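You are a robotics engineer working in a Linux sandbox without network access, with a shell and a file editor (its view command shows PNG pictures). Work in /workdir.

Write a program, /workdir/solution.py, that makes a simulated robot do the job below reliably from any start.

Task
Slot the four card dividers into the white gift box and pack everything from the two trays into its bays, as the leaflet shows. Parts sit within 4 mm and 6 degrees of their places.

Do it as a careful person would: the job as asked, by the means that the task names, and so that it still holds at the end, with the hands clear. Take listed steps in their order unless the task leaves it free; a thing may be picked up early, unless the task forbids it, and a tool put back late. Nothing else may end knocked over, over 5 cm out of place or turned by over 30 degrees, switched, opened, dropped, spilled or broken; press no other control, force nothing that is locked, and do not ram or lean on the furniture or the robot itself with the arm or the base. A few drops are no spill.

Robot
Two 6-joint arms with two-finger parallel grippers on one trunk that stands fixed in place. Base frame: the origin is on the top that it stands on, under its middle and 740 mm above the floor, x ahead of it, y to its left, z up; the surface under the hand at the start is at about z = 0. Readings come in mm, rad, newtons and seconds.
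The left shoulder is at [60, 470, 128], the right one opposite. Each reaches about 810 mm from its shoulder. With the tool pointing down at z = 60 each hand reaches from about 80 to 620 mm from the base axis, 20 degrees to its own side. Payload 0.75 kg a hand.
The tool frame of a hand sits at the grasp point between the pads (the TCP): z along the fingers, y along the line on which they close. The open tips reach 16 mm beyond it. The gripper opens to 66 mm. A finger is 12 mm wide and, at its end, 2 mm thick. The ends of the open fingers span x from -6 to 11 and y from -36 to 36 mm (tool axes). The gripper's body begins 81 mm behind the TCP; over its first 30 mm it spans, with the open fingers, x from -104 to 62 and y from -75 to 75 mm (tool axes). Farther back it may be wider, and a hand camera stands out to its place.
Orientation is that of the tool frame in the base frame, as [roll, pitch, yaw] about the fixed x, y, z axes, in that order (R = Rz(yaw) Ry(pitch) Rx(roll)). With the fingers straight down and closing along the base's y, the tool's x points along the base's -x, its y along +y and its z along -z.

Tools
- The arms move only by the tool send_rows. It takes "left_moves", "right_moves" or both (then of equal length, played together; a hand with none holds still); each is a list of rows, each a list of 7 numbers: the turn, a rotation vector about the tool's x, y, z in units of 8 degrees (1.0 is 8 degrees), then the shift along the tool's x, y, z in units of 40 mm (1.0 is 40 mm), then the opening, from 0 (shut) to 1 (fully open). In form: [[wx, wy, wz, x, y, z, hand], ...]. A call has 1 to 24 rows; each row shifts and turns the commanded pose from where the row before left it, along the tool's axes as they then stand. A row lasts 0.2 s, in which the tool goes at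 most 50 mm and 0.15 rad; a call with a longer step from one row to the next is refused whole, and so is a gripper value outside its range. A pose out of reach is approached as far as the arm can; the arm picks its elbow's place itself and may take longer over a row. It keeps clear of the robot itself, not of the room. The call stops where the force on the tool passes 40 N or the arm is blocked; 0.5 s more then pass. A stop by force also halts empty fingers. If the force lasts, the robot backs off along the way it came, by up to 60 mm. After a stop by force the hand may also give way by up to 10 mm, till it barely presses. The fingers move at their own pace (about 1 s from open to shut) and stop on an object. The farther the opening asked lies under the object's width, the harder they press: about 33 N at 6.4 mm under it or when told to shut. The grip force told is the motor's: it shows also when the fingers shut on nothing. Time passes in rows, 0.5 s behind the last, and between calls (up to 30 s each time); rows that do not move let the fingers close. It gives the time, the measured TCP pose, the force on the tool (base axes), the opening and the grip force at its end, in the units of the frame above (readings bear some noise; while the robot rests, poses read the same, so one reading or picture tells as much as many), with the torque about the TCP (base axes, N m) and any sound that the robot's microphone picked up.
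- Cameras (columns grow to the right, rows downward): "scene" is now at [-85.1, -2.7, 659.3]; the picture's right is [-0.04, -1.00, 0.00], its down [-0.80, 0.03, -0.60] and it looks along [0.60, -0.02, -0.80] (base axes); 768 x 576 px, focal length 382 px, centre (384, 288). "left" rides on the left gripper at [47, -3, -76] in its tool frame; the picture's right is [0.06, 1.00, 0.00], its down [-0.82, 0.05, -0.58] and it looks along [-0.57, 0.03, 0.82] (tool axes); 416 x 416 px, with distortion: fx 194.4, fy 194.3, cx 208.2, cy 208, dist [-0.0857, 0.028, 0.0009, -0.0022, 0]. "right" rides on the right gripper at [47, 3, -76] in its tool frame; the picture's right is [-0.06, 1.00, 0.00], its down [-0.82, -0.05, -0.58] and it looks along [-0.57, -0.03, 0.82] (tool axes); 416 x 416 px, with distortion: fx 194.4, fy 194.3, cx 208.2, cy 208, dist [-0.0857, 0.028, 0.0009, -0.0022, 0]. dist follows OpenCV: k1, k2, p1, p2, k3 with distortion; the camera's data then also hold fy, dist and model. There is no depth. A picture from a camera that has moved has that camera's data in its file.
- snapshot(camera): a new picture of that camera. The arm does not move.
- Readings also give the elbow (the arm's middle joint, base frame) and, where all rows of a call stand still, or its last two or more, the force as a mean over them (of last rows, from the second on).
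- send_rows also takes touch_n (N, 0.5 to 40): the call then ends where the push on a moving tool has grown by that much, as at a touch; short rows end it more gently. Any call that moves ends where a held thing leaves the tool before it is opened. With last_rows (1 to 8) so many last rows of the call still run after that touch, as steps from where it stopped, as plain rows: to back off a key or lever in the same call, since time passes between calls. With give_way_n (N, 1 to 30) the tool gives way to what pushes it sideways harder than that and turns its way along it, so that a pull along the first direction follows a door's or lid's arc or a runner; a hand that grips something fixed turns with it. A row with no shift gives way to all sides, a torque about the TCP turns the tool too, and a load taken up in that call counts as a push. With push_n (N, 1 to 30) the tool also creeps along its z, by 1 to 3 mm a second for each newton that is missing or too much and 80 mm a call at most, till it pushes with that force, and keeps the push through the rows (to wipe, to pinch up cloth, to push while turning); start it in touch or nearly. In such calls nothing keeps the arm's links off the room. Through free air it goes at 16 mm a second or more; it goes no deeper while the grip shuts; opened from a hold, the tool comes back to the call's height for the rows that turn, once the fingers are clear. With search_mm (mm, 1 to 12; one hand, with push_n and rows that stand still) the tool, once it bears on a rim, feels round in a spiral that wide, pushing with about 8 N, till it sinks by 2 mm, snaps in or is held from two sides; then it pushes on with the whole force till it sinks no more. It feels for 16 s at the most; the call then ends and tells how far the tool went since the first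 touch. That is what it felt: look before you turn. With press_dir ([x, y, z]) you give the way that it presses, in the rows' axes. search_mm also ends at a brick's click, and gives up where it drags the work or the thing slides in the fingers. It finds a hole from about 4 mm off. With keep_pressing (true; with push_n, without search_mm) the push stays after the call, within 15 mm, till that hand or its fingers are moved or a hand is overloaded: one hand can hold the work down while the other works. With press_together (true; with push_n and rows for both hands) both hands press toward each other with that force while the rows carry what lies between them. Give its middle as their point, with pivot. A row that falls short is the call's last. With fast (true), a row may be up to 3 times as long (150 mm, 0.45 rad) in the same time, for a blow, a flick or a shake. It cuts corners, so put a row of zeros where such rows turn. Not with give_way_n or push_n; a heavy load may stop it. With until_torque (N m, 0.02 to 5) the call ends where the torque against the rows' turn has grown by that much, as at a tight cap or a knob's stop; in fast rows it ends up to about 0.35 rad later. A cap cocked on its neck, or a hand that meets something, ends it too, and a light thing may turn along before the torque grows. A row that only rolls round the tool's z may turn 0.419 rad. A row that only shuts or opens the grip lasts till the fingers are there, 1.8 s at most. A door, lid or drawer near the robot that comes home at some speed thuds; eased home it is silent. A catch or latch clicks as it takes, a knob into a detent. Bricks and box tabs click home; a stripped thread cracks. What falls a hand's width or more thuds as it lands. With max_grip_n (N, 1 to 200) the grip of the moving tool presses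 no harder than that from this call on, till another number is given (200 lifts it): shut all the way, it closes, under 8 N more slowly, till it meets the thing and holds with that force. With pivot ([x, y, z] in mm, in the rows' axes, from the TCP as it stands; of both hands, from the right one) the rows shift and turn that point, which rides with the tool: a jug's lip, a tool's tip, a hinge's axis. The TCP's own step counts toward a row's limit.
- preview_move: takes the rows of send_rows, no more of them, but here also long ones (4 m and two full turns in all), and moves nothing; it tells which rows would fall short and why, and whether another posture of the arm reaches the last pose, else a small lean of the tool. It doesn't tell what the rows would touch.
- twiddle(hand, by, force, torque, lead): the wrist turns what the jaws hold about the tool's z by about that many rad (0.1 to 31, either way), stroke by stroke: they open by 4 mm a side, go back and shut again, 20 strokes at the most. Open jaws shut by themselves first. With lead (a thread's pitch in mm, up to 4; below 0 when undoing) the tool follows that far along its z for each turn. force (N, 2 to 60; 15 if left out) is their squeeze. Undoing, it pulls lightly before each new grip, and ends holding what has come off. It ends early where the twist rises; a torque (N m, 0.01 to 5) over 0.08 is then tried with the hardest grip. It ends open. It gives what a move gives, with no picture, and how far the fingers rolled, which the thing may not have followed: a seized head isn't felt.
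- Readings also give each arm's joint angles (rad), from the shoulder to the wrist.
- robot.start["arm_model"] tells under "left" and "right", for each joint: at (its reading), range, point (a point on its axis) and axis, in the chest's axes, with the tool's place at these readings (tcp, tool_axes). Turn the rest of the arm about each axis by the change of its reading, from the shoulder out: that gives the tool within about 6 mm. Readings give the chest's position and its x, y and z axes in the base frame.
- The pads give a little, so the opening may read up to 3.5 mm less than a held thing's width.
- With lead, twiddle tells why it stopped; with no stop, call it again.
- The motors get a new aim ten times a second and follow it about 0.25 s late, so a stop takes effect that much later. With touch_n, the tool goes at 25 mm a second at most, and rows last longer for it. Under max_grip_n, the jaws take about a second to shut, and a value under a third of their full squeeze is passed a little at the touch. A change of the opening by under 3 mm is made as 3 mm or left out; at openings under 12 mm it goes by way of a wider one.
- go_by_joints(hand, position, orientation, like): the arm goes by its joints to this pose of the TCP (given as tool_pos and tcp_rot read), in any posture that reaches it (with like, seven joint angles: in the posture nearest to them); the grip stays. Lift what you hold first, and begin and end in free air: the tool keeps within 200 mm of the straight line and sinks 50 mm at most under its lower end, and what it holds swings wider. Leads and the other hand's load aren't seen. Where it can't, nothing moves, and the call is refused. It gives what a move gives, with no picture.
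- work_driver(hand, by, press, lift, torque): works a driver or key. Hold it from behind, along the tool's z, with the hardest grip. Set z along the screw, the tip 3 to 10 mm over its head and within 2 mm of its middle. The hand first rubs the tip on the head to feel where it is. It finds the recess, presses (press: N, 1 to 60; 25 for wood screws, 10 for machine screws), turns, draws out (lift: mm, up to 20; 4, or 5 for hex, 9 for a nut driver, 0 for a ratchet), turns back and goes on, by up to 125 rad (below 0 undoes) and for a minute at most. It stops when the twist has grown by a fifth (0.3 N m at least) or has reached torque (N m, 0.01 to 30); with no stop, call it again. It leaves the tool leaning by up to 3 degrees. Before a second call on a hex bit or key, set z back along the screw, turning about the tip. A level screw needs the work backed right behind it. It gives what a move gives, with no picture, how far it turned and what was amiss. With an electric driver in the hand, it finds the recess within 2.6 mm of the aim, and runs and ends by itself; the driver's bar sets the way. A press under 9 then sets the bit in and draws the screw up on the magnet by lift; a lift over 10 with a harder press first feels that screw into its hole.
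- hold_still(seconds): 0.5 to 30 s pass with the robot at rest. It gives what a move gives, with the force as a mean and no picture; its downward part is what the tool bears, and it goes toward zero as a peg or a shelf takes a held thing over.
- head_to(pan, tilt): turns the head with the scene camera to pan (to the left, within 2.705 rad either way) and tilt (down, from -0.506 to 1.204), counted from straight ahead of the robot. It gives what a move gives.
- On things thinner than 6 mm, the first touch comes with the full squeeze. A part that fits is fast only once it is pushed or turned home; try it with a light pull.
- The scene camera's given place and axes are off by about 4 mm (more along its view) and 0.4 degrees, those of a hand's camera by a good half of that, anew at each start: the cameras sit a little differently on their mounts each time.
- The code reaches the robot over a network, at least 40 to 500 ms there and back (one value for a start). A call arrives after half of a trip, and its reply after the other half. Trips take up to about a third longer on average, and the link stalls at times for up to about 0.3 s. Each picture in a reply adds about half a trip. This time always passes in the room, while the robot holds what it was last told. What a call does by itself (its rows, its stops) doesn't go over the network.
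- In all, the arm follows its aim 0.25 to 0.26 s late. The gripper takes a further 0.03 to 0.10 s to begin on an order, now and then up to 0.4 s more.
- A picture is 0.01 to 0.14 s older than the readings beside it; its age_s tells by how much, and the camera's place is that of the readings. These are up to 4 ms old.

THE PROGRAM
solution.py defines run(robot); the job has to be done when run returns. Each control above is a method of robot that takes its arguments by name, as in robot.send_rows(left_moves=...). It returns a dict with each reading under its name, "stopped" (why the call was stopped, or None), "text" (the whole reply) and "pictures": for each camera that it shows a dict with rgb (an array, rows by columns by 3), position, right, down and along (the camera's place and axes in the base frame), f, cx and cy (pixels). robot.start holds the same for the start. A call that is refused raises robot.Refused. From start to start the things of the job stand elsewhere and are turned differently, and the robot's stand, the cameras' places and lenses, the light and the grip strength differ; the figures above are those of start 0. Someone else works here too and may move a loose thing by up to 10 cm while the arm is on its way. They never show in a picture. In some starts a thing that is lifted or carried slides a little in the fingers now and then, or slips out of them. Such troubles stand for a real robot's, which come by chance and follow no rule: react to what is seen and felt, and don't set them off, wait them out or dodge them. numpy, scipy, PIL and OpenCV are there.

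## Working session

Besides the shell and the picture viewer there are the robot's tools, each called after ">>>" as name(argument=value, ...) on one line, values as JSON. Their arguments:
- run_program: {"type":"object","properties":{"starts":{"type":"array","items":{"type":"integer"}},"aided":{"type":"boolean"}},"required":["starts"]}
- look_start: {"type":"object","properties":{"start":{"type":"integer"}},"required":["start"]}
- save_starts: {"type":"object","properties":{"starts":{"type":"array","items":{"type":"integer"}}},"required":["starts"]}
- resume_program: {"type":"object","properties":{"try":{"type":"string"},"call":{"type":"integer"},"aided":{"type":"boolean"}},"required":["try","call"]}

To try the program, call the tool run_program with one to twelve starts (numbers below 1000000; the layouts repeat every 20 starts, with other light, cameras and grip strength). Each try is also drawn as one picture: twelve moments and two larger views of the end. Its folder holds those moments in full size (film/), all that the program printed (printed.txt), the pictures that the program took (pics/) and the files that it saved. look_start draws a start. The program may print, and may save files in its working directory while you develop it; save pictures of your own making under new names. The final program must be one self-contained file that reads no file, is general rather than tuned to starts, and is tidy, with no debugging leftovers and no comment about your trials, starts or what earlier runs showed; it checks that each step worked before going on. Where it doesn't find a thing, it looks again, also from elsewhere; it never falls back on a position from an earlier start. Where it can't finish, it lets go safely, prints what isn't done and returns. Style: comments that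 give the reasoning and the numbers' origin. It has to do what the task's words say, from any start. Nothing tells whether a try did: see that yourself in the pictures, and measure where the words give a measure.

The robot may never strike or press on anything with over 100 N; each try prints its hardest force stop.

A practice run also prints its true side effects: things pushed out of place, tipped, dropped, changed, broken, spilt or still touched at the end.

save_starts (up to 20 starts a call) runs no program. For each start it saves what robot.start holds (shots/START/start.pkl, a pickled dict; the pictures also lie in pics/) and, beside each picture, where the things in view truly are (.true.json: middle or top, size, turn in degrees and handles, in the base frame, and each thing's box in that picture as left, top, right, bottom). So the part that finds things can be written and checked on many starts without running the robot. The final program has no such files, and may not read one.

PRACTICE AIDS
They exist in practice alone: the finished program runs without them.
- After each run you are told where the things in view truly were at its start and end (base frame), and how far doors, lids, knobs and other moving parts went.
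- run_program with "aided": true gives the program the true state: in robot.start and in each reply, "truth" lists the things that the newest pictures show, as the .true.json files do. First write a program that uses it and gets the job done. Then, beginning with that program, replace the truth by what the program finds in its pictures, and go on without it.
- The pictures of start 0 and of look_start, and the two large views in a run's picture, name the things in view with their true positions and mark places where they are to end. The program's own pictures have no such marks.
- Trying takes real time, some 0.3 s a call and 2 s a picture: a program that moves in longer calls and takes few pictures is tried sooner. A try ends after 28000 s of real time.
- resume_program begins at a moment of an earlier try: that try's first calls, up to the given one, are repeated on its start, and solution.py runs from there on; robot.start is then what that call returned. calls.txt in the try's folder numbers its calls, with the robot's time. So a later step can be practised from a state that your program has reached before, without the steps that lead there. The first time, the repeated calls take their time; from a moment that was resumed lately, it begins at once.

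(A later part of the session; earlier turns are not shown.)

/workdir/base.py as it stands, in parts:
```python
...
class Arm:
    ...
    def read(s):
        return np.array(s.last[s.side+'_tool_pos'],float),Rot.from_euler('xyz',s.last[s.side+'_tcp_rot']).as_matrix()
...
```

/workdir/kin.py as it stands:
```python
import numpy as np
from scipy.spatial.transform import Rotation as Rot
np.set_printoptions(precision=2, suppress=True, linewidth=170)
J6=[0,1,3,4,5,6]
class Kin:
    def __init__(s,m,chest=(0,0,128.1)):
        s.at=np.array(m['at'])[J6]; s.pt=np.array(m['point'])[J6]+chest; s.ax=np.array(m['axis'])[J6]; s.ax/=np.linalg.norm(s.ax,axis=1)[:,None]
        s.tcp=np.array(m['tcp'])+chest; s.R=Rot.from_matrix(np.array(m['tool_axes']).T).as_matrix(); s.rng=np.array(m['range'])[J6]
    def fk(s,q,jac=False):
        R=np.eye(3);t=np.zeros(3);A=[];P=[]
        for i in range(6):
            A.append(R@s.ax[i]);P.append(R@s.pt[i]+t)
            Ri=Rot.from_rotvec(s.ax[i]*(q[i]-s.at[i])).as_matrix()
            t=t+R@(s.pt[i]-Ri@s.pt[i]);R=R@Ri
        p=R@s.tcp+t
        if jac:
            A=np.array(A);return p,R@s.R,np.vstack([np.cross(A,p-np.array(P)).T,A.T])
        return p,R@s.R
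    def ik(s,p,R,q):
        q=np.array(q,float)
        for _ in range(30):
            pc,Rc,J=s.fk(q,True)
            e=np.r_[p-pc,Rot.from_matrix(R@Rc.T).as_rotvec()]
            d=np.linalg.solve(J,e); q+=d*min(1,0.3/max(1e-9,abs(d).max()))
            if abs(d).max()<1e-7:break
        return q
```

```bash
cd /workdir; pip list 2>/dev/null | head -30; cat > an2.py <<'EOF'
import pickle,sys
from kin import *
for k,s in enumerate((0,19)):
    am,log=pickle.load(open(f'runs/006_start{s}/log.pkl','rb')); side='left'
    K=Kin(am[side]); QC=[];QM=[]
    for l in log:
        if l['side']!=side or l['tag']!='small': continue
        r=l['r']; q=np.array(r[side+'_joint angles'])[J6]
        pm=np.array(r[side+'_tool_pos']);Rm=Rot.from_euler('xyz',r[side+'_tcp_rot']).as_matrix()
        QC.append(K.ik(l['p'],l['R'],q)); QM.append(K.ik(pm,Rm,q))
    QC=np.array(QC);QM=np.array(QM)
    for j in range(6):
        sl=slice(24*j,24*j+30)
        print(j,'c',' '.join('%3.0f'%v for v in (QC[sl,j]-QC[0,j])*1000)); print('  m',' '.join('%3.0f'%v for v in (QM[sl,j]-QC[0,j])*1000))
EOF
python3 an2.py
```

```text
0 c   0   3   6   9  12  15  12   9   6   3   0  -3  -6  -9 -12 -15 -18 -21 -18 -15 -12  -9  -6  -3  -3  -3  -3  -3  -3  -3
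  m  -1   1   2   6  10  12  13  13  12  11   4   2  -0  -5  -7 -10 -12 -17 -16 -16 -16 -12  -7  -5  -5  -5  -5  -5  -3  -3
1 c   4   8  12  16  20  24  20  16  12   8   4  -0  -4  -8 -12 -16 -20 -24 -20 -16 -12  -8  -4   0  -0  -0   0   0   0  -0
  m  11  12  17  18  26  29  29  30  30  30  30  30  30  30  30  29  24  18  17  16  16  18  17  17  17  17  17  17  17  16
2 c   6  12  18  24  30  36  30  24  18  12   6  -0  -6 -12 -18 -24 -30 -36 -30 -24 -18 -12  -6   0   0   0   0   0   0   0
  m   7  10  17  26  29  36  34  34  27  22  14   5   5  -6 -11 -22 -25 -25 -25 -24 -19 -15  -6   0  -0   0  -2   0  -1  -2
3 c   6  12  18  24  30  36  30  24  18  12   6  -0  -6 -12 -18 -24 -30 -36 -30 -24 -18 -12  -6  -0  -0  -0  -0  -0  -0  -0
  m   5   5  13  19  21  29  29  23  21  13   8   1  -6 -14 -20 -20 -25 -34 -34 -33 -23 -23  -9  -9  -2  -1  -1  -1  -1  -1
4 c   6  12  18  24  30  36  30  24  18  12   6  -0  -6 -12 -18 -24 -30 -36 -30 -24 -18 -12  -6   0   0   0   0   0   0   0
  m   4   8  10  15  22  33  33  28  17  17   6   8  -3  -5 -15 -15 -24 -34 -32 -26 -21 -21 -16 -12  -4  -4  -4  -5  -5   3
5 c   6  12  18  24  30  36  30  24  18  12   6   0  -6 -12 -18 -24 -30 -36 -30 -24 -18 -12  -6   0
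  m   3   3  18  19  18  35  32  29  29  14  12   7   0  -4  -6 -22 -24 -23 -23 -24 -16 -15 -10  -2
0 c   0   3   6   9  12  15  12   9   6   3  -0  -3  -6  -9 -12 -15 -18 -21 -18 -15 -12  -9  -6  -3  -3  -3  -3  -3  -3  -3
  m  -0   1   3   7  11  13  13  11   9   7   3   1  -3  -5  -8  -9 -12 -17 -17 -15 -12 -10  -9  -7  -7  -5  -4  -1  -2  -1
1 c   4   8  12  16  20  24  20  16  12   8   4   0  -4  -8 -12 -16 -20 -24 -20 -16 -12  -8  -4   0  -0   0   0   0   0   0
  m  14  15  17  19  28  31  31  30  30  31  30  30  31  32  31  27  28  23  21  22  22  22  21  22  23  22  23  22  23  22
2 c   6  12  18  24  30  36  30  24  18  12   6  -0  -6 -12 -18 -24 -30 -36 -30 -24 -18 -12  -6  -0   0   0  -0   0  -0  -0
  m   9  17  18  19  29  35  35  31  21  15  15   6  -0  -7 -15 -19 -21 -32 -34 -22 -21 -19 -12  -4  -0   3   3   4   3   5
3 c   6  12  18  24  30  36  30  24  18  12   6   0  -6 -12 -18 -24 -30 -36 -30 -24 -18 -12  -6   0   0   0  -0   0   0   0
  m   0   7  12  16  22  28  28  28  19  16   9   0  -8  -9 -17 -23 -25 -33 -33 -25 -25 -19 -11  -5  -5  -2  -2  -3   0   1
4 c   6  12  18  24  30  36  30  24  18  12   6   0  -6 -12 -18 -24 -30 -36 -30 -24 -18 -12  -6   0   0   0   0  -0  -0  -0
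  m   2   3  12  15  21  36  29  29  17  17   5   5  -5  -6  -6 -17 -22 -28 -29 -33 -25 -18  -5  -3  -3  -3  -2   1  -1   1
5 c   6  12  18  24  30  36  30  24  18  12   6   0  -6 -12 -18 -24 -30 -36 -30 -24 -18 -12  -6  -0
  m   8   8  15  18  28  36  37  32  25  20  17   3   3  -4 -12 -13 -25 -25 -25 -24 -23 -13  -6  -6
```

```bash
mkdir -p /workdir/src; cd /workdir; cat > src/a_geom.py <<'EOF'
import itertools

import cv2
import numpy as np
from scipy.spatial import ConvexHull
from scipy.spatial.transform import Rotation

DEG = np.pi / 180


# ----------------------------------------------------------------------------
# Poses: 4 x 4 matrices, lengths in mm
# ----------------------------------------------------------------------------
def pose(x=0.0, y=0.0, z=0.0, yaw=0.0, pitch=0.0, roll=0.0):
    """A pose from a place and from turns in degrees (roll first, yaw last)."""
    T = np.eye(4)
    T[:3, :3] = Rotation.from_euler('xyz', [roll, pitch, yaw], degrees=True).as_matrix()
    T[:3, 3] = x, y, z
    return T


def inv(T):
    out = np.eye(4)
    out[:3, :3] = T[:3, :3].T
    out[:3, 3] = -T[:3, :3].T @ T[:3, 3]
    return out


def apply(T, points):
    return np.asarray(points, float) @ T[:3, :3].T + T[:3, 3]


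def twist(step):
    """The pose of a small step: a shift in mm and a rotation vector."""
    T = np.eye(4)
    T[:3, :3] = Rotation.from_rotvec(step[3:]).as_matrix()
    T[:3, 3] = step[:3]
    return T


def step_of(T):
    return np.r_[T[:3, 3], Rotation.from_matrix(T[:3, :3]).as_rotvec()]


def shifted(T, shift):
    out = T.copy()
    out[:3, 3] += shift
    return out


def yaw_of(T):
    return np.arctan2(T[1, 0], T[0, 0]) / DEG


def unit(v):
    return v / np.maximum(np.linalg.norm(v, axis=-1, keepdims=True), 1e-9)


# ----------------------------------------------------------------------------
# Shapes: every thing is a few convex solids with a rough colour
# ----------------------------------------------------------------------------
class Solid:
    """The convex hull of some points, with samples along its edges."""

    def __init__(self, points, colour, spacing=2.0):
        self.points = np.array(points, float)
        self.colour = np.array(colour, float)
        hull = ConvexHull(self.points)
        self.planes = np.unique(np.round(hull.equations, 5) + 0.0, axis=0)
        self.middle = (self.points.min(0) + self.points.max(0)) / 2
        self.radius = np.linalg.norm(self.points - self.middle, axis=1).max()
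        rows = []
        for face, (corners, beside) in enumerate(zip(hull.simplices, hull.neighbors)):
            for k, other in enumerate(beside):
                n1, n2 = hull.equations[face, :3], hull.equations[other, :3]
                if other < face or n1 @ n2 > 0.9999:
                    continue
                a, b = np.delete(corners, k)
                length = np.linalg.norm(self.points[a] - self.points[b])
                count = max(1, int(round(length / spacing)))
                rows += [[a, b, (i + 0.5) / count, length / count, *n1, *n2] for i in range(count)]
        self.samples = np.array(rows)

    def edges(self):
        """Rows of place, direction, length, and the normals of the two faces."""
        a, b = (self.points[self.samples[:, k].astype(int)] for k in (0, 1))
        return np.c_[a + (b - a) * self.samples[:, 2:3], unit(b - a), self.samples[:, 3:]]

    def enter(self, origin, rays):
        """How far along each ray it is hit (inf: missed), and the normal there."""
        gap = self.planes[:, :3] @ origin + self.planes[:, 3]
        slope = rays @ self.planes[:, :3].T
        slope[np.abs(slope) < 1e-9] = 1e-9
        far = -gap / slope
        way_in = np.where(slope < 0, far, -np.inf)
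        face = way_in.argmax(1)
        near = way_in[np.arange(len(rays)), face]
        hit = (near > 0) & (near <= np.where(slope > 0, far, np.inf).min(1))
        return np.where(hit, near, np.inf), self.planes[face, :3]


def block(xs, ys, zs, colour, round_off=0.0):
    """A cuboid; its edges may be rounded off with a radius."""
    if not round_off:
        return Solid(list(itertools.product(xs, ys, zs)), colour)
    ball = [(1, 0, 0), (0, 1, 0), (0, 0, 1), (.707, .707, 0), (.707, 0, .707), (0, .707, .707)]
    points = []
    for corner in itertools.product((0, 1), repeat=3):
        sign = 2 * np.array(corner) - 1
        centre = np.array([xs[corner[0]], ys[corner[1]], zs[corner[2]]]) - sign * round_off
        points += [centre + sign * round_off * np.array(b) for b in ball]
    return Solid(points, colour)


def ring(rx, ry, count=20):
    turn = (np.arange(count) + 0.5) * 2 * np.pi / count
    return np.c_[rx * np.cos(turn), ry * np.sin(turn)]


def turned(profile, colour, x=0.0, y=0.0):
    """A round solid about z, from (radius, height) pairs."""
    return Solid([(x + u, y + v, z) for r, z in profile for u, v in ring(r, r)], colour)


class Shape:
    def __init__(self, solids):
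        self.solids = solids
        self.edges = np.vstack([s.edges() for s in solids])
        points = np.vstack([s.points for s in solids])
        self.low, self.high = points.min(0), points.max(0)
        self.middle = (self.low + self.high) / 2
        self.radius = np.linalg.norm(points - self.middle, axis=1).max()


def near_sphere(origin, rays, middle, radius):
    to = middle - origin
    along = rays @ to
    return (to @ to - along ** 2 < radius ** 2) & (along > -radius)


def cast(bodies, origin, rays):
    """Trace unit rays through (shape, pose) pairs and onto the table.

    Gives the depth, the number of the body hit (-1: none) and the log of the
    colour expected there. The light comes from above, so tops are brighter.
    """
    depth = np.where(rays[:, 2] < -1e-3, -origin[2] / np.minimum(rays[:, 2], -1e-3), np.inf)
    owner = np.full(len(rays), -1)
    colour = np.tile(TABLE, (len(rays), 1)).astype(float)
    for number, (shape, T) in enumerate(bodies):
        start = apply(inv(T), origin)
        local = rays @ T[:3, :3]
        close = np.flatnonzero(near_sphere(start, local, shape.middle, shape.radius))
        for solid in shape.solids if len(close) else ():
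            some = close[near_sphere(start, local[close], solid.middle, solid.radius)]
            if len(some):
                far, normal = solid.enter(start, local[some])
                first = far < depth[some]
                some = some[first]
                depth[some], owner[some] = far[first], number
                up = np.maximum(normal[first] @ T[2, :3], 0)
                colour[some] = solid.colour * (0.72 + 0.28 * up)[:, None]
    return depth, owner, np.log(colour + DARK)


DARK = 20.0  # added before the log, so that grain in black parts makes no edges
TABLE = (175, 140, 70)
EOF
cat > src/b_view.py <<'EOF'


# ----------------------------------------------------------------------------
# Pictures, and fitting the shapes to their edges
# ----------------------------------------------------------------------------
class View:
    """One picture. T is the camera's pose (x right, y down, z along)."""

    def __init__(self, picture):
        self.rgb = np.asarray(picture['rgb'])
        self.log = np.log(cv2.GaussianBlur(self.rgb.astype(np.float32), (0, 0), 0.6) + np.float32(DARK))
        self.f = np.array([picture['f'], picture.get('fy', picture['f'])], float)
        # The centre is given from the picture's corner; arrays count from the first pixel's middle.
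        self.centre = np.array([picture['cx'], picture['cy']], float) - 0.5
        self.dist = np.asarray(picture.get('dist', np.zeros(5)), float)
        axes = np.array([picture['right'], picture['down'], picture['along']], float).T
        self.T = np.eye(4)
        self.T[:3, :3] = Rotation.from_matrix(axes).as_matrix()
        self.T[:3, 3] = picture['position']
        self.free = np.ones(self.rgb.shape[:2], bool)  # where no finger or arm hides the scene

    def pixel(self, points):
        """Project points that are given in the camera's own axes."""
        depth = np.maximum(points[..., 2], 1.0)
        x, y = points[..., 0] / depth, points[..., 1] / depth
        # Far outside the lens's field its polynomial means nothing, so it is capped there.
        r2 = np.minimum(x * x + y * y, 3.0)
        k1, k2, p1, p2, k3 = self.dist
        gain = 1 + r2 * (k1 + r2 * (k2 + r2 * k3))
        u = x * gain + 2 * p1 * x * y + p2 * (r2 + 2 * x * x)
        v = y * gain + 2 * p2 * x * y + p1 * (r2 + 2 * y * y)
        return np.stack([u, v], -1) * self.f + self.centre

    def project(self, points):
        return self.pixel(apply(inv(self.T), points))

    def sees(self, uv, margin=3):
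        height, width = self.free.shape
        inside = ((uv[..., 0] >= margin) & (uv[..., 0] <= width - 1 - margin)
                  & (uv[..., 1] >= margin) & (uv[..., 1] <= height - 1 - margin))
        at = np.where(inside[..., None], uv + 0.5, 0).astype(int)
        return inside & self.free[at[..., 1], at[..., 0]]

    def sample(self, image, uv):
        flat = uv.reshape(-1, 2).astype(np.float32)
        padded = np.r_[flat, np.zeros((-len(flat) % 1024, 2), np.float32)].reshape(-1, 1024, 2)
        values = cv2.remap(image, padded, None, cv2.INTER_LINEAR, borderMode=cv2.BORDER_REPLICATE)
        return values.reshape(-1, *image.shape[2:])[:len(flat)].reshape(*uv.shape[:-1], *image.shape[2:])


class Outline:
    """Points on the visible edges of some bodies, as a view should show them.

    For each point: its body, its place on that body, its pixel, the edge's
    normal in the picture, and the change of colour expected along that normal.
    """

    def __init__(self, view, bodies, wanted, spacing=3.0):
        origin, rows = view.T[:3, 3], []
        for number in wanted:
            shape, T = bodies[number]
            e = shape.edges
            sight = e[:, :3] - apply(inv(T), origin)
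            front1, front2 = (sight * e[:, 7:10]).sum(1) < 0, (sight * e[:, 10:13]).sum(1) < 0
            crease = (e[:, 7:10] * e[:, 10:13]).sum(1) < 0.6
            index = np.flatnonzero((front1 != front2) | (crease & front1))
            to_camera = inv(view.T) @ T
            P, tangent = apply(to_camera, e[index, :3]), e[index, 3:6] @ to_camera[:3, :3].T
            uv = view.pixel(P)
            run = (view.pixel(P + 0.1 * tangent) - uv) * 10
            length = np.linalg.norm(run, axis=1) * e[index, 6]
            length *= (P[:, 2] > 15) & view.sees(uv)
            keep = np.diff(np.floor(np.r_[0, np.cumsum(length)] / spacing)) > 0
            rows.append(np.c_[np.full(len(P), number), index, e[index, :3], P, tangent, uv, unit(run)][keep])
        rows = np.vstack(rows)
        body, P, uv = rows[:, 0].astype(int), rows[:, 5:8], rows[:, 11:13]
        normal = np.c_[-rows[:, 14], rows[:, 13]]
        across = unit(np.cross(P, rows[:, 8:11]))
        across *= np.sign(((view.pixel(P + 0.1 * across) - uv) * normal).sum(1))[:, None]
        # One ray meets the edge, and one passes 0.6 px to either side of it.
        rays = np.vstack([unit(unit(P) + side * 0.6 / view.f[0] * across) for side in (0, -1, 1)])
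        depth, owner, colour = cast(bodies, origin, rays @ view.T[:3, :3].T)
        depth, owner, colour = depth.reshape(3, -1), owner.reshape(3, -1), colour.reshape(3, -1, 3)
        change = colour[2] - colour[1]
        contrast = np.linalg.norm(change, axis=1) / np.sqrt(3)
        keep = ((depth[0] > np.linalg.norm(P, axis=1) - 0.8) & (contrast > 0.08)
                & ((owner[1] == body) | (owner[2] == body)))
        self.body, self.index, self.local = body[keep], rows[keep, 1].astype(int), rows[keep, 2:5]
        self.uv, self.normal = uv[keep], normal[keep]
        self.change, self.contrast = unit(change[keep]) / np.sqrt(3), contrast[keep]
        self.spacing = spacing

    def slopes(self, view, uv, offsets):
        """The picture's change of colour of the expected kind, per px along each normal."""
        along = np.c_[self.normal[:, 1], -self.normal[:, 0]]
        middle = uv[:, None] + self.normal[:, None] * np.r_[offsets - 0.5, offsets[-2:] + 0.5][:, None]
        profile = sum(view.sample(view.log, middle + along[:, None] * k) for k in (-1.2, 0, 1.2)) / 3
        value = (profile * self.change[:, None]).sum(2)
        return value[:, 2:] - value[:, :-2]

    def find_edges(self, view, reach):
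        """Up to four edges within reach px of each point: their offsets and worth (0 to 1)."""
        offsets = np.arange(-reach - 0.5, reach + 0.6, 0.5)
        slope = self.slopes(view, self.uv, offsets)
        before, here, after = slope[:, :-2], slope[:, 1:-1], slope[:, 2:]
        place = offsets[1:-1] + 0.25 * np.clip((before - after) / np.minimum(before - 2 * here + after, -1e-9), -1, 1)
        # A sharp edge spreads over about 3 px, and shade may take half of its contrast.
        strong = np.clip(self.contrast / 7, 0.025, 0.09)[:, None]
        worth = np.clip((here - 0.008) / strong, 0, 1) * ((here >= before) & (here > after))
        worth *= view.sees(self.uv[:, None] + self.normal[:, None] * place[..., None], 1)
        best = np.argsort(-worth * (1 - 0.02 * np.abs(place) / reach), axis=1)[:, :4]
        return np.take_along_axis(place, best, 1), np.take_along_axis(worth, best, 1)

    def motion(self, view, bodies):
        """How far each point moves along its normal for a step of its body and of the camera."""
        turn = np.array([T[:3, :3] for _, T in bodies])[self.body]
        world = np.einsum('nij,nj->ni', turn, self.local) + np.array([T[:3, 3] for _, T in bodies])[self.body]
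        P = apply(inv(view.T), world)
        uv = view.pixel(P)
        pull = np.stack([((view.pixel(P + 0.05 * axis) - uv) * self.normal).sum(1) / 0.05 for axis in np.eye(3)], 1)
        on_body = np.einsum('nji,nj->ni', turn, pull @ view.T[:3, :3].T)
        return np.c_[on_body, np.cross(self.local, on_body)], -np.c_[pull, np.cross(P, pull)]


def settle(design, places, worth, information, offset, widths):
    """Robust least squares: the step that puts the points on edges found near them.

    Each point is shared among its edges by how well they agree; the width of
    that agreement shrinks from pass to pass. `information` and `offset` are
    the prior: the weight of, and the way back to, what was believed before.
    """
    step = np.zeros(design.shape[1])
    for width in widths:
        miss = places - (design @ step)[:, None]
        share = worth * np.exp(-0.5 * (miss / width) ** 2)
        share /= share.sum(1, keepdims=True) + 0.25
        # Errors along one edge go together: seven points count as one of 0.4 px.
        weight = share.sum(1) / (7 * max(0.4, 0.5 * width) ** 2)
        aim = (share * places).sum(1) / (share.sum(1) + 1e-9)
        normal = design.T @ (design * weight[:, None]) + information
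        step = np.linalg.solve(normal, design.T @ (weight * aim) + information @ offset)
    miss = places - (design @ step)[:, None]
    return step, normal, (worth * np.exp(-0.5 * (miss / 0.9) ** 2)).max(1)
EOF
cat > dev.py <<'EOF'
import glob,pickle,json,sys,time
from PIL import Image
exec(''.join(open(f).read() for f in sorted(glob.glob('/workdir/src/[ab]_*.py'))))
np.set_printoptions(precision=2, suppress=True, linewidth=170)
def loadpic(path):
    d=json.load(open(path.replace('.png','.json'))); d['rgb']=np.array(Image.open(path).convert('RGB')); return d
def overlay(view,ol,good=None,scale=3,crop=None,rot=False):
    im=cv2.resize(view.rgb,None,fx=scale,fy=scale,interpolation=cv2.INTER_CUBIC)
    if ol is not None:
      for i,p in enumerate(ol.uv):
        g=1 if good is None else good[i]
        cv2.circle(im,tuple(np.round(((p+0.5)*scale-0.5)*16).astype(int)),int(14),(0,220,0) if g>0.4 else (255,0,0),-1,cv2.LINE_AA,4)
    if crop: im=im[crop[1]*scale:crop[3]*scale,crop[0]*scale:crop[2]*scale]
    return im[::-1,::-1] if rot else im
def save(ims,cols,name='v/a.png'):
    h=max(i.shape[0] for i in ims);w=max(i.shape[1] for i in ims)
    W=np.zeros((h*((len(ims)+cols-1)//cols),w*cols,3),np.uint8)
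    for k,i in enumerate(ims): W[(k//cols)*h:(k//cols)*h+i.shape[0],(k%cols)*w:(k%cols)*w+i.shape[1]]=i
    Image.fromarray(W).save(name)
EOF
cat > t1.py <<'EOF'
from dev import *
import kin
ims=[]
for s in (0,19,7):
    am,log=pickle.load(open(f'runs/006_start{s}/log.pkl','rb'))
    for side in ('left','right'):
        P=np.array([l['pic']['rgb'] for l in log if l['side']==side and l['tag']=='snap']).astype(float)
        m=np.percentile(P,80,axis=0)
        ims.append(cv2.resize(np.clip(255*(m/255)**0.6,0,255).astype(np.uint8),None,fx=1.4,fy=1.4))
        l=[l for l in log if l['side']==side and l['tag']=='snap'][0]
        T=np.eye(4);T[:3,3]=l['r'][side+'_tool_pos'];T[:3,:3]=Rotation.from_euler('xyz',l['r'][side+'_tcp_rot']).as_matrix()
        M=inv(T)@View(l['pic']).T; print(s,side,M[:3,3],Rotation.from_matrix(M[:3,:3]).as_euler('xyz',degrees=True),l['pic']['f'],l['pic']['cx'],l['pic']['cy'],l['pic']['dist'])
save([ims[i] for i in (0,2,4,1,3,5)],3)
EOF
python3 t1.py
```

```text
Traceback (most recent call last):
  File "/workdir/t1.py", line 11, in <module>
    T=np.eye(4);T[:3,3]=l['r'][side+'_tool_pos'];T[:3,:3]=Rotation.from_euler('xyz',l['r'][side+'_tcp_rot']).as_matrix()
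                        ~~~~~~^^^^^^^^^^^^^^^^^^
KeyError: 'left_tool_pos'
```

View /workdir/v/a.png

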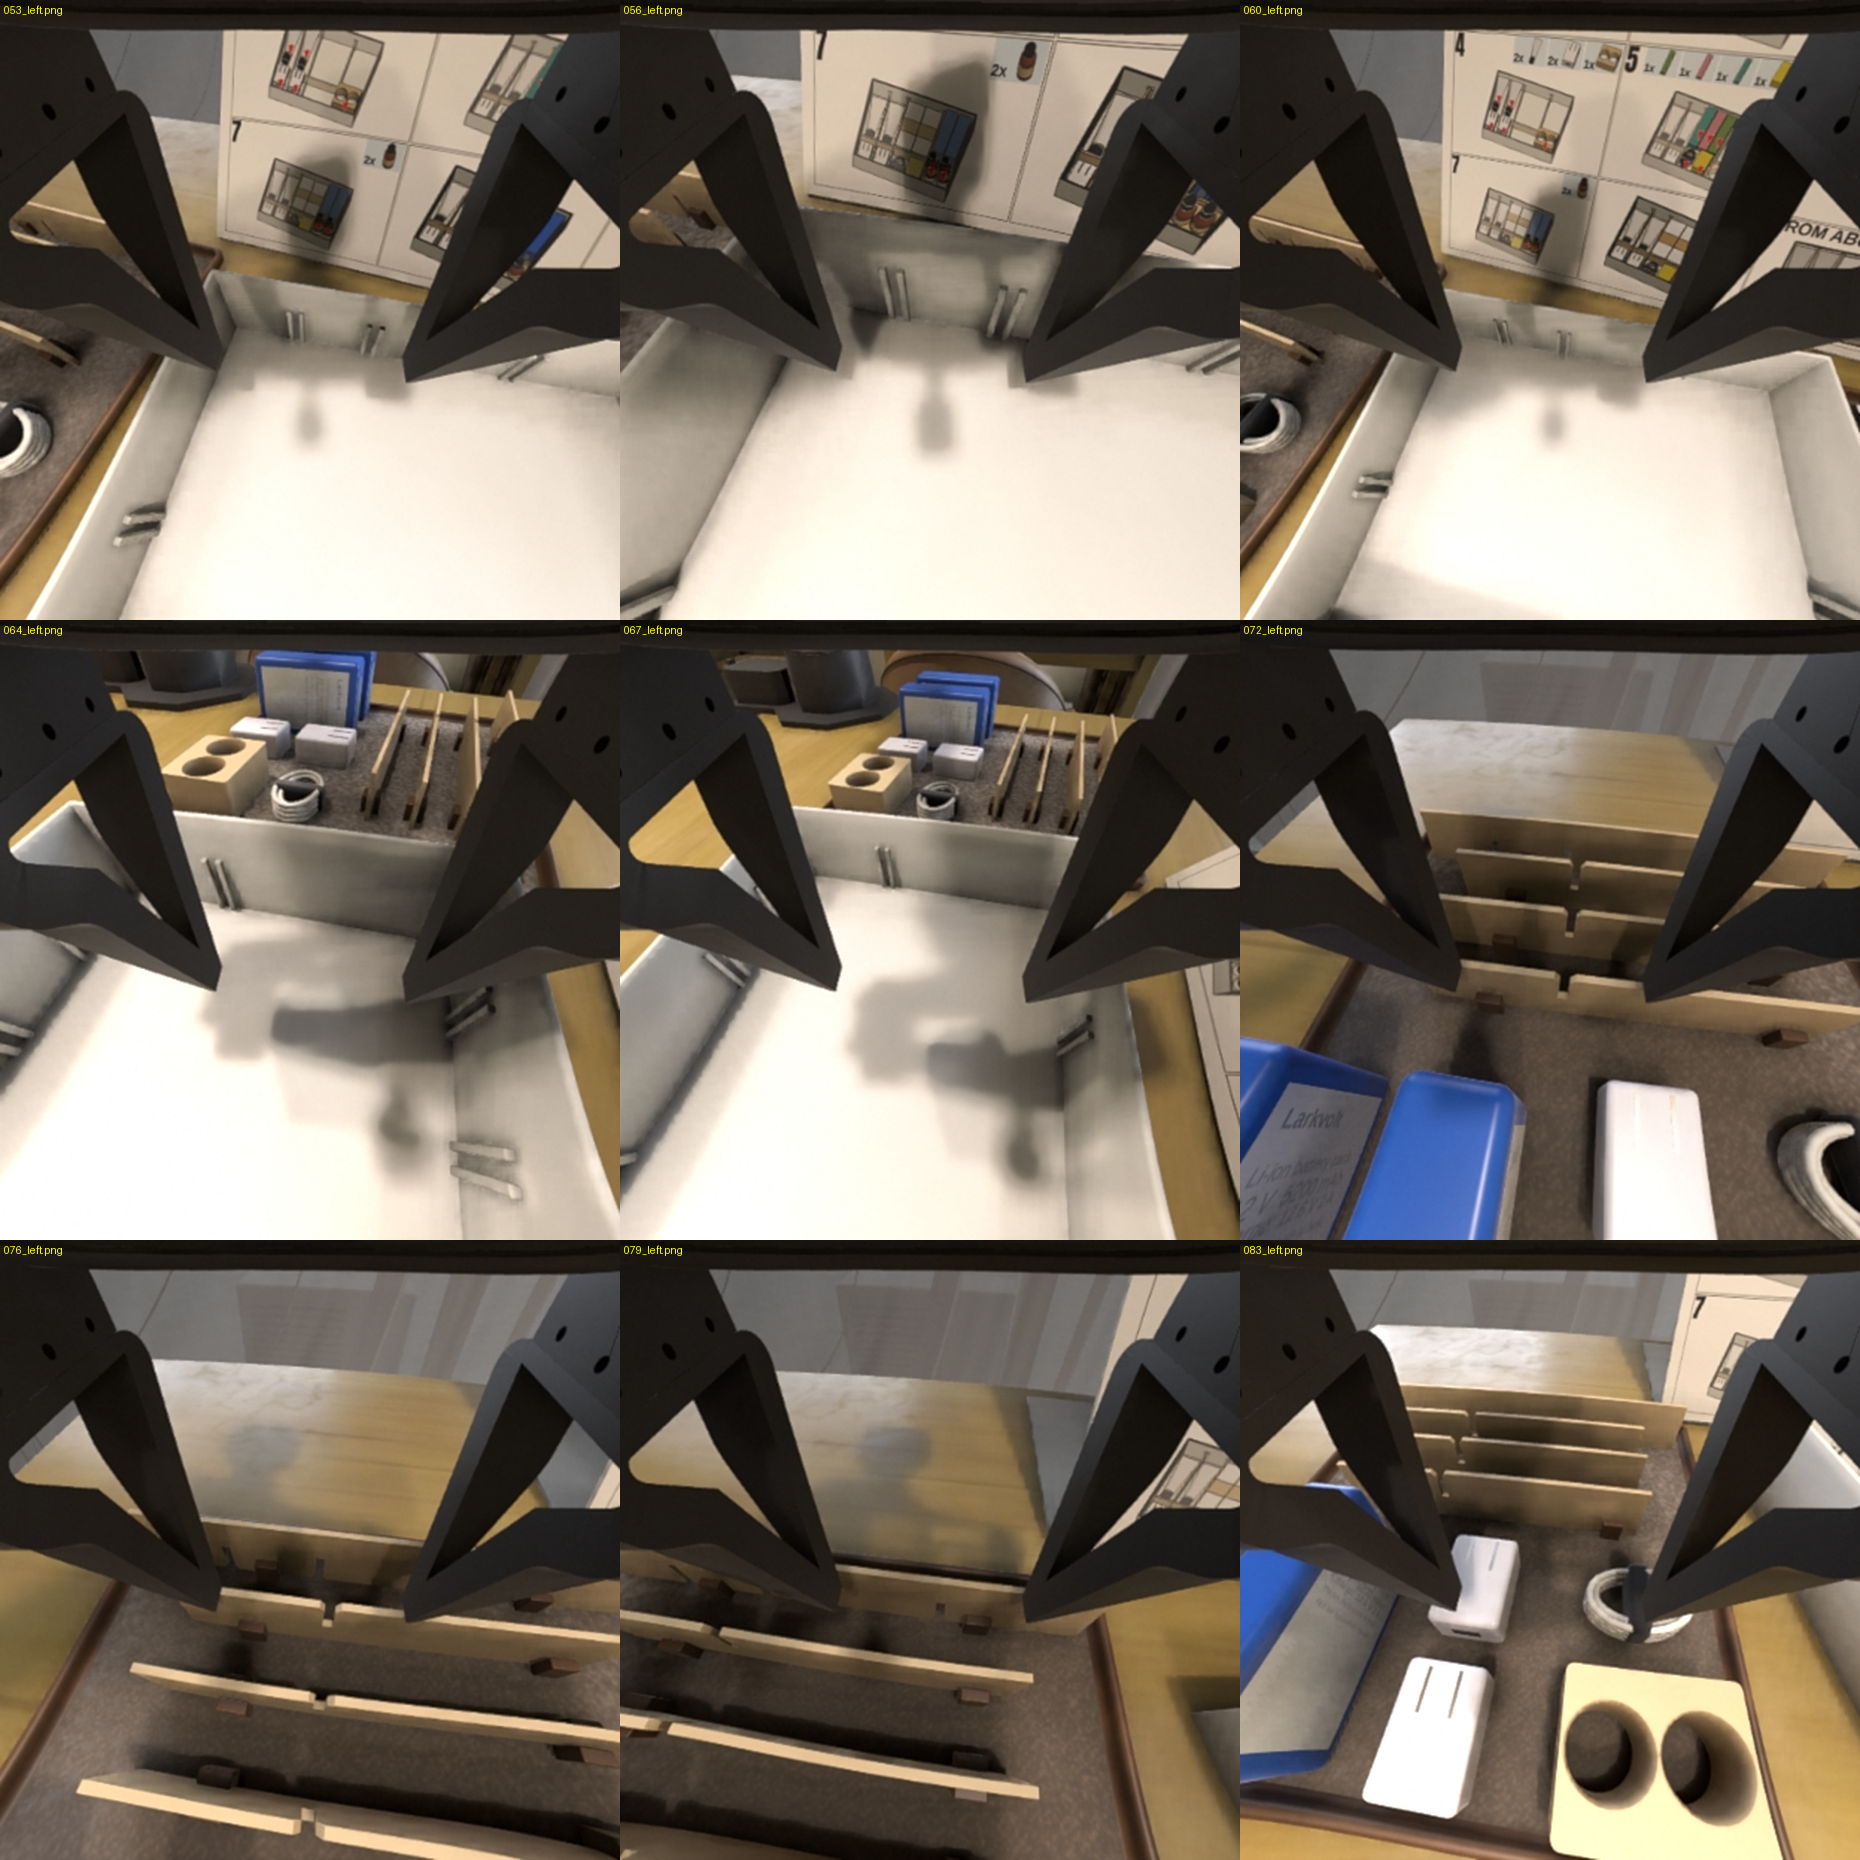

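```bash
cd /workdir; cat >> dev.py <<'EOF'
def toolpose(r,side):
    T=np.eye(4);T[:3,3]=r[side+'_tool_pos'];T[:3,:3]=Rotation.from_euler('xyz',r[side+'_tcp_rot']).as_matrix();return T
def snaps(s,side,run='006'):
    am,log=pickle.load(open(f'runs/{run}_start{s}/log.pkl','rb'))
    return [(log[i-1]['r'],l['pic']) for i,l in enumerate(log) if l['side']==side and l['tag']=='snap']
EOF
cat > t1.py <<'EOF'
from dev import *
ims=[]
for s in (0,19,7):
    for side in ('left','right'):
        S=snaps(s,side)
        m=np.percentile(np.array([p['rgb'] for r,p in S]).astype(float),80,axis=0)
        ims.append(cv2.resize(np.clip(255*(m/255)**0.6,0,255).astype(np.uint8),None,fx=1.2,fy=1.2))
        for r,p in S[:2]:
            M=inv(toolpose(r,side))@View(p).T; print(s,side,M[:3,3],Rotation.from_matrix(M[:3,:3]).as_euler('xyz',degrees=True),p['f'],p['cx'],p['cy'],p['dist'])
save([ims[i] for i in (0,2,4,1,3,5)],3)
EOF
rm v/a.png; python3 t1.py
```

```text
0 left [ 47.95  -4.34 -75.74] [-35.23   0.11  86.68] 194.4 208.2 208.0 [-0.09  0.03  0.   -0.    0.  ]
0 left [ 48.53  -4.59 -75.49] [-35.27   0.23  86.49] 194.4 208.2 208.0 [-0.09  0.03  0.   -0.    0.  ]
0 right [ 46.93   4.58 -75.68] [-35.23   0.09  93.38] 194.4 208.2 208.0 [-0.09  0.03  0.   -0.    0.  ]
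0 right [ 46.66   3.2  -75.84] [-35.     0.03  93.17] 194.4 208.2 208.0 [-0.09  0.03  0.   -0.    0.  ]
19 left [ 47.32  -5.33 -75.46] [-35.29   0.02  86.65] 194.4 208.2 208.0 [-0.09  0.03  0.   -0.    0.  ]
19 left [ 48.08  -4.72 -75.91] [-35.14  -0.04  86.71] 194.4 208.2 208.0 [-0.09  0.03  0.   -0.    0.  ]
19 right [ 46.97   4.73 -75.84] [-35.18   0.06  93.6 ] 194.4 208.2 208.0 [-0.09  0.03  0.   -0.    0.  ]
19 right [ 46.54   2.58 -76.47] [-34.89   0.37  93.41] 194.4 208.2 208.0 [-0.09  0.03  0.   -0.    0.  ]
7 left [ 47.7   -5.39 -75.06] [-35.19   0.12  86.66] 194.4 208.2 208.0 [-0.09  0.03  0.   -0.    0.  ]
7 left [ 48.31  -4.44 -75.46] [-35.08   0.18  86.57] 194.4 208.2 208.0 [-0.09  0.03  0.   -0.    0.  ]
7 right [ 47.13   4.4  -75.87] [-35.08   0.1   93.57] 194.4 208.2 208.0 [-0.09  0.03  0.   -0.    0.  ]
7 right [ 46.61   2.89 -76.21] [-34.9    0.21  93.32] 194.4 208.2 208.0 [-0.09  0.03  0.   -0.    0.  ]
```

View /workdir/v/a.png

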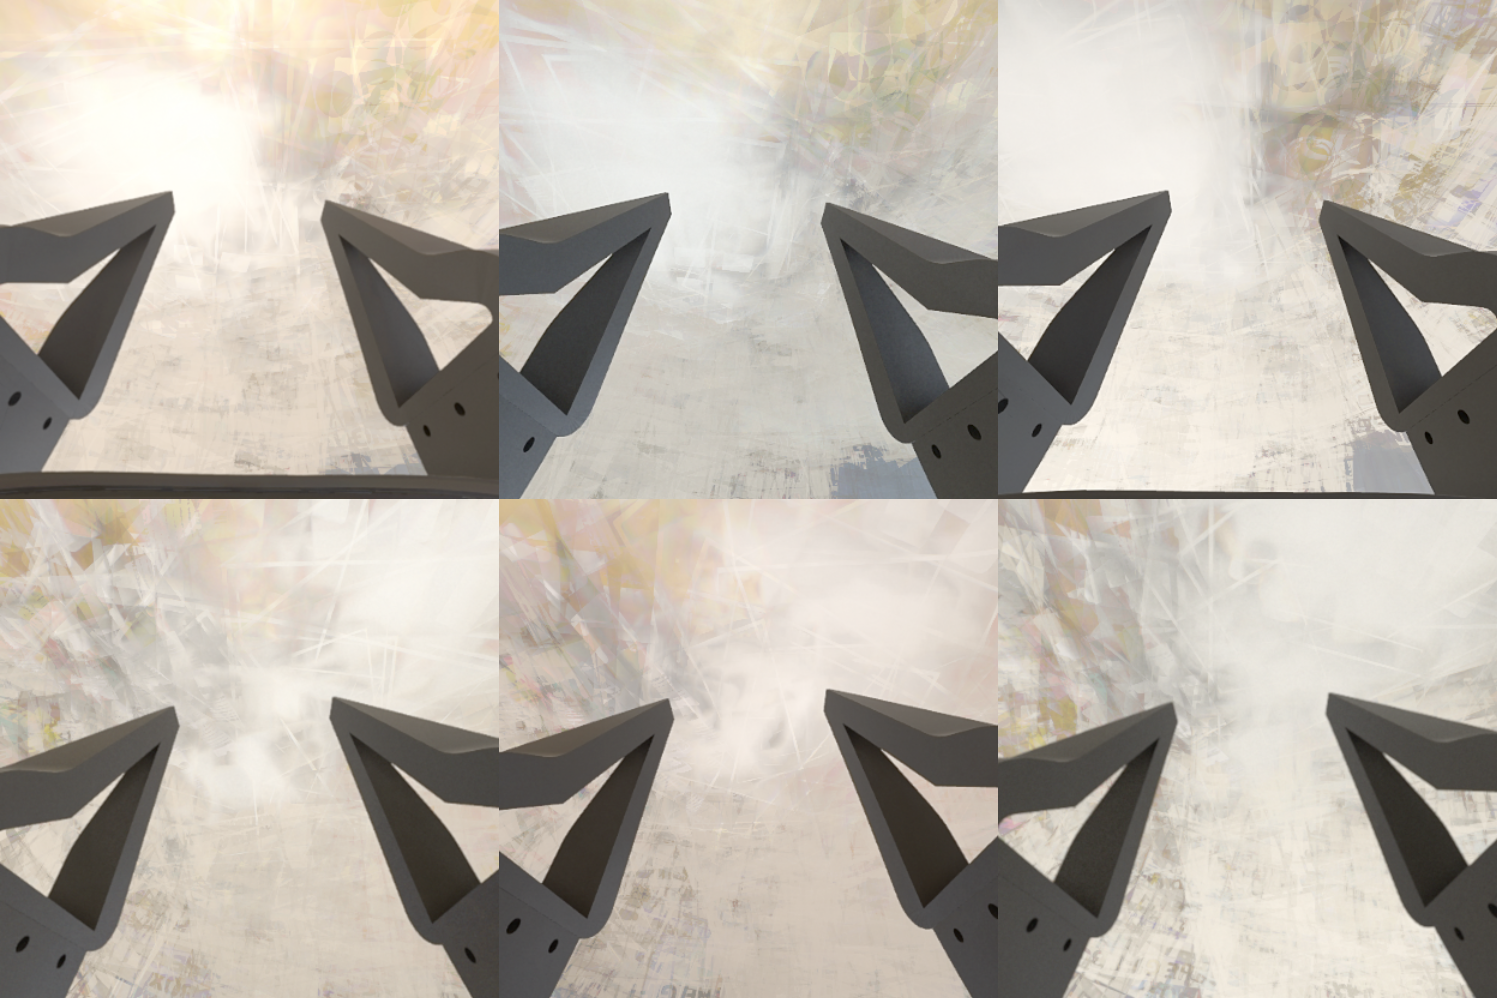

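```bash
cd /workdir; cat >> dev.py <<'EOF'
def darkmask(view):
    m=np.zeros((416,416),np.uint8)
    cv2.fillPoly(m,[np.array([(0,175),(150,150),(158,180),(85,360),(50,416),(0,416)]),np.array([(416,175),(262,150),(255,180),(320,365),(350,416),(416,416)]),np.array([(0,385),(416,385),(416,416),(0,416)])],1)
    view.free=m==0
def fitcam(view,bodies,wanted,sched=((8,(4,3,2)),(4,(2,1.4,1)),(2.5,(1,.7,.7))),sig=(6,3)):
    T0=view.T.copy(); info=np.diag([1/sig[0]**2]*3+[1/(sig[1]*DEG)**2]*3)
    for reach,widths in sched:
        ol=Outline(view,bodies,wanted); pl,w=ol.find_edges(view,reach); _,Jc=ol.motion(view,bodies)
        st,N,good=settle(Jc,pl,w,info,step_of(inv(view.T)@T0),widths)
        view.T=view.T@twist(st)
    return ol,good,N
EOF
cat > t2.py <<'EOF'
from dev import *
W=(240,240,235)
def mkbox(L=95,B=129.5,H=62,t=2,fl=2):
    S=[block((-L,L),(-B,B),(0,fl),W)]
    for s in (1,-1):
        S.append(block(sorted((s*L,s*(L-t))),(-B,B),(fl,H),W)); S.append(block((-L+t,L-t),sorted((s*B,s*(B-t))),(fl,H),W))
    return Shape(S)
box=mkbox()
tr={0:(377,-21,12),19:(378,-17,-8),7:(340,-36,5)}
out={}
for s in (0,19,7):
  bodies=[(box,pose(tr[s][0],tr[s][1],0,tr[s][2]))]
  for side in ('left','right'):
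    ims=[]
    M=inv(toolpose(pickle.load(open(f'shots/{s}/start.pkl','rb')),side))@View(pickle.load(open(f'shots/{s}/start.pkl','rb'))['pictures'][side]).T
    for k,(r,p) in enumerate(snaps(s,side)):
        v=View(p); darkmask(v); Tr=v.T.copy(); best=None
        for d in [(0,0,0)]+[tuple(3*sg*np.eye(3)[a]) for a in range(3) for sg in (1,-1)]:
            v.T=Tr@inv(M)@twist(np.r_[0,0,0,np.array(d)*DEG])@M
            ol,good,N=fitcam(v,bodies,[0],((14,(8,6,4)),(8,(4,3,2)),(4,(2,1.4,1)),(2.5,(1,.7,.7))))
            if best is None or good.mean()>best[0]: best=(good.mean(),v.T.copy(),ol,good)
        v.T=best[1]; Tt=v.T@inv(M); Tm=Tr@inv(M)
        e=step_of(inv(Tm)@Tt); out[s,side,k]=(Tm,Tt,v.T.copy(),best[0],np.array(r[side+'_joint angles']))
        if s==0 or k<3: print(s,side,k,'fit %.2f'%best[0],len(best[3]),'dp world',Tt[:3,3]-Tm[:3,3],'rot tool',e[3:]/DEG,'rot w',Tm[:3,:3]@e[3:]/DEG)
        if s==0 and side=='left' and k in (0,3,6,14,16,18): ims.append(overlay(v,best[2],best[3],scale=2,crop=(0,0,416,300)))
    if ims: save(ims,2)
pickle.dump(out,open('cams.pkl','wb'))
EOF
rm -f v/a.png; time python3 t2.py
```

```text
0 left 0 fit 0.52 486 dp world [-0.7  -2.8  17.91] rot tool [-1.89  3.29 -2.32] rot w [2.   2.89 2.72]
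0 left 1 fit 0.60 491 dp world [ 2.74  2.29 11.54] rot tool [ 0.4   2.64 -3.14] rot w [-0.68  2.19  3.42]
0 left 2 fit 0.66 536 dp world [3.31 1.69 7.33] rot tool [ 0.21  1.38 -2.63] rot w [0.82 0.93 2.71]
0 left 3 fit 0.56 481 dp world [2.83 2.86 6.6 ] rot tool [-0.71  1.24 -2.6 ] rot w [1.46 0.94 2.4 ]
0 left 4 fit 0.54 514 dp world [0.37 3.59 5.3 ] rot tool [-1.    0.97 -2.74] rot w [0.56 1.78 2.44]
0 left 5 fit 0.75 394 dp world [-8.32  1.31  1.58] rot tool [-0.81 -2.45 -2.84] rot w [ 1.06 -2.29  2.89]
0 left 6 fit 0.63 378 dp world [-7.17 -0.38 16.63] rot tool [-1.3  -0.6  -2.59] rot w [ 1.87 -0.49  2.24]
0 left 7 fit 0.69 433 dp world [2.19 2.28 5.37] rot tool [ 0.25  1.03 -2.64] rot w [-0.58  1.08  2.57]
0 left 8 fit 0.68 321 dp world [3.22 3.35 4.41] rot tool [ 0.5   1.54 -3.12] rot w [-0.81  1.49  3.09]
0 left 9 fit 0.79 797 dp world [2.48 3.28 5.47] rot tool [-0.6   1.61 -3.  ] rot w [-0.08  1.85  2.93]
0 left 10 fit 0.60 461 dp world [4.93 4.02 8.37] rot tool [-1.13  3.23 -2.89] rot w [0.42 3.59 2.64]
0 left 11 fit 0.60 582 dp world [ 2.3   3.4  14.54] rot tool [-0.1   3.41 -3.09] rot w [-0.23  3.71  2.72]
0 left 12 fit 0.65 645 dp world [26.7   5.39  6.85] rot tool [ 2.67 11.27 -2.27] rot w [ 0.13 11.66  1.84]
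0 left 13 fit 0.56 548 dp world [-5.46 -1.14 15.24] rot tool [-2.43  1.45 -2.67] rot w [2.26 1.97 2.48]
0 left 14 fit 0.56 464 dp world [ 0.21 -0.89  5.86] rot tool [ 1.13  0.08 -2.75] rot w [0.43 1.63 2.45]
0 left 15 fit 0.54 351 dp world [ 2.52 -1.8  -4.82] rot tool [ 4.15 -1.91 -3.32] rot w [-2.26  3.98  3.31]
0 left 16 fit 0.53 395 dp world [ 2.29 -3.82  6.17] rot tool [ 0.95  1.74 -3.76] rot w [0.54 1.92 3.76]
0 left 17 fit 0.54 311 dp world [ 2.45  4.86 12.88] rot tool [ 2.62  0.79 -3.6 ] rot w [0.33 3.44 2.92]
0 left 18 fit 0.69 562 dp world [ 1.46 -1.11  5.07] rot tool [ 0.9   0.49 -2.96] rot w [0.07 0.74 3.04]
0 left 19 fit 0.61 668 dp world [3.22 0.51 5.51] rot tool [ 1.16  0.8  -2.74] rot w [0.39 1.72 2.52]
0 left 20 fit 0.60 694 dp world [-2.05 -3.14 11.59] rot tool [ 0.38  2.24 -2.7 ] rot w [1.83 0.95 2.87]
0 left 21 fit 0.54 740 dp world [ 0.72 -1.33  5.31] rot tool [ 1.17  0.34 -2.29] rot w [0.38 1.52 2.07]
0 right 0 fit 0.58 438 dp world [ 2.04 -7.93  2.36] rot tool [-1.15 -5.53  0.18] rot w [-1.13 -5.51  0.56]
0 right 1 fit 0.54 526 dp world [ 6.   -3.31 -1.63] rot tool [6.76 1.83 1.95] rot w [-7.26  0.29  0.13]
0 right 2 fit 0.47 551 dp world [4.76 9.07 2.2 ] rot tool [5.31 1.94 1.55] rot w [-5.82 -0.59 -0.39]
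0 right 3 fit 0.56 379 dp world [-7.77 -1.26  4.15] rot tool [ 7.07 -2.73  1.9 ] rot w [-6.49 -4.29 -0.77]
0 right 4 fit 0.39 261 dp world [-5.82  1.34  4.2 ] rot tool [-2.9  -0.35  1.95] rot w [ 2.92 -1.13 -1.6 ]
0 right 5 fit 0.62 449 dp world [6.99 1.98 1.25] rot tool [ 3.92 -3.79  0.65] rot w [-4.86 -1.92 -1.68]
0 right 6 fit 0.55 553 dp world [3.72 2.24 6.22] rot tool [ 4.11 -1.63 -1.23] rot w [-4.33 -1.49 -0.23]
0 right 7 fit 0.67 275 dp world [ 8.81 -0.59  0.72] rot tool [ 5.1  -1.46  1.36] rot w [-4.49 -2.48 -1.93]
0 right 8 fit 0.57 329 dp world [ 6.61 -2.28  0.87] rot tool [ 4.12 -3.09  3.06] rot w [-5.24 -1.41 -2.54]
0 right 9 fit 0.70 391 dp world [ 5.39  1.42 -6.43] rot tool [ 2.45 -1.05  0.88] rot w [-2.73 -0.08 -0.65]
0 right 10 fit 0.40 682 dp world [10.52  3.17 -5.74] rot tool [ 2.23  5.42 -0.25] rot w [-4.21  4.04 -0.65]
0 right 11 fit 0.82 295 dp world [0.05 0.38 9.37] rot tool [ 2.93 -4.67  1.87] rot w [-3.39 -4.49 -1.53]
0 right 12 fit 0.49 494 dp world [-4.03  7.47 20.01] rot tool [7.02 1.37 0.19] rot w [-7.02 -0.58 -1.24]
0 right 13 fit 0.64 491 dp world [ 4.42 -0.24 -2.36] rot tool [ 1.66 -4.54 -1.16] rot w [-3.23 -3.78 -0.18]
0 right 14 fit 0.46 491 dp world [10.32  1.31  4.35] rot tool [2.86 7.25 0.89] rot w [-7.36 -2.63  0.65]
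0 right 15 fit 0.31 712 dp world [ 5.86  4.5  -6.72] rot tool [-2.67  7.51 -1.76] rot w [-7.15 -0.84  3.85]
0 right 16 fit 0.40 489 dp world [ 16.09 -10.38   4.88] rot tool [-0.15 -0.16  2.43] rot w [ 0.49 -0.02 -2.39]
0 right 17 fit 0.49 507 dp world [  4.96   1.75 -17.12] rot tool [0.53 2.31 1.85] rot w [-2.52 -1.19 -1.12]
0 right 18 fit 0.50 559 dp world [ 5.79 -0.65 -1.47] rot tool [-1.11  6.72  0.44] rot w [-6.63 -1.59  0.32]
0 right 19 fit 0.60 687 dp world [ 2.84 -0.5  10.72] rot tool [2.34 7.93 0.24] rot w [-7.54 -3.4  -0.18]
0 right 20 fit 0.29 612 dp world [0.06 0.76 0.56] rot tool [ 2.12  6.67 -1.89] rot w [-6.56 -2.53  1.73]
0 right 21 fit 0.38 524 dp world [ 1.38  5.05 -6.57] rot tool [5.11 4.75 2.09] rot w [-6.43 -3.4  -0.39]
19 left 0 fit 0.82 598 dp world [ 5.51 -4.66  6.57] rot tool [-1.2   1.25 -1.14] rot w [1.2  1.03 1.35]
19 left 1 fit 0.69 562 dp world [-1.9  -7.07 11.58] rot tool [-0.54  0.99 -0.96] rot w [0.44 0.63 1.27]
19 left 2 fit 0.80 416 dp world [ 3.14 -2.59  6.06] rot tool [-0.17  0.93 -1.46] rot w [0.77 0.56 1.45]
19 right 0 fit 0.80 417 dp world [-1.96 -0.03 -1.37] rot tool [-1.02  0.52  4.01] rot w [ 2.25 -0.63 -3.46]
19 right 1 fit 0.71 682 dp world [4.98 2.1  1.31] rot tool [-1.02  1.52  4.47] rot w [-0.62  2.14 -4.28]
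19 right 2 fit 0.61 519 dp world [3.38 2.33 3.63] rot tool [-2.65  1.14  4.44] rot w [ 0.98  2.2  -4.72]
7 left 0 fit 0.83 141 dp world [4.98 2.96 9.26] rot tool [-3.87 -0.33  4.08] rot w [ 4.32 -0.77 -3.53]
7 left 1 fit 0.77 587 dp world [6.4  6.69 9.93] rot tool [0.82 1.25 3.78] rot w [ 0.83  1.94 -3.47]
7 left 2 fit 0.71 562 dp world [-5.57  4.54 10.87] rot tool [-4.05 -1.88  3.17] rot w [ 2.32 -2.74 -4.14]
7 right 0 fit 0.64 414 dp world [3.95 3.03 5.92] rot tool [ 1.53 -3.37  1.09] rot w [-2.34 -2.76 -1.32]
7 right 1 fit 0.69 536 dp world [ -2.19 -10.02   0.06] rot tool [-0.67 -3.32  0.2 ] rot w [ 1.26 -3.03 -0.88]
7 right 2 fit 0.42 550 dp world [-10.88  -5.61  -0.09] rot tool [ 5.25 -5.19  0.11] rot w [-2.43 -6.96  0.3 ]
real	0m27.795s
user	0m26.961s
sys	0m0.160s
```

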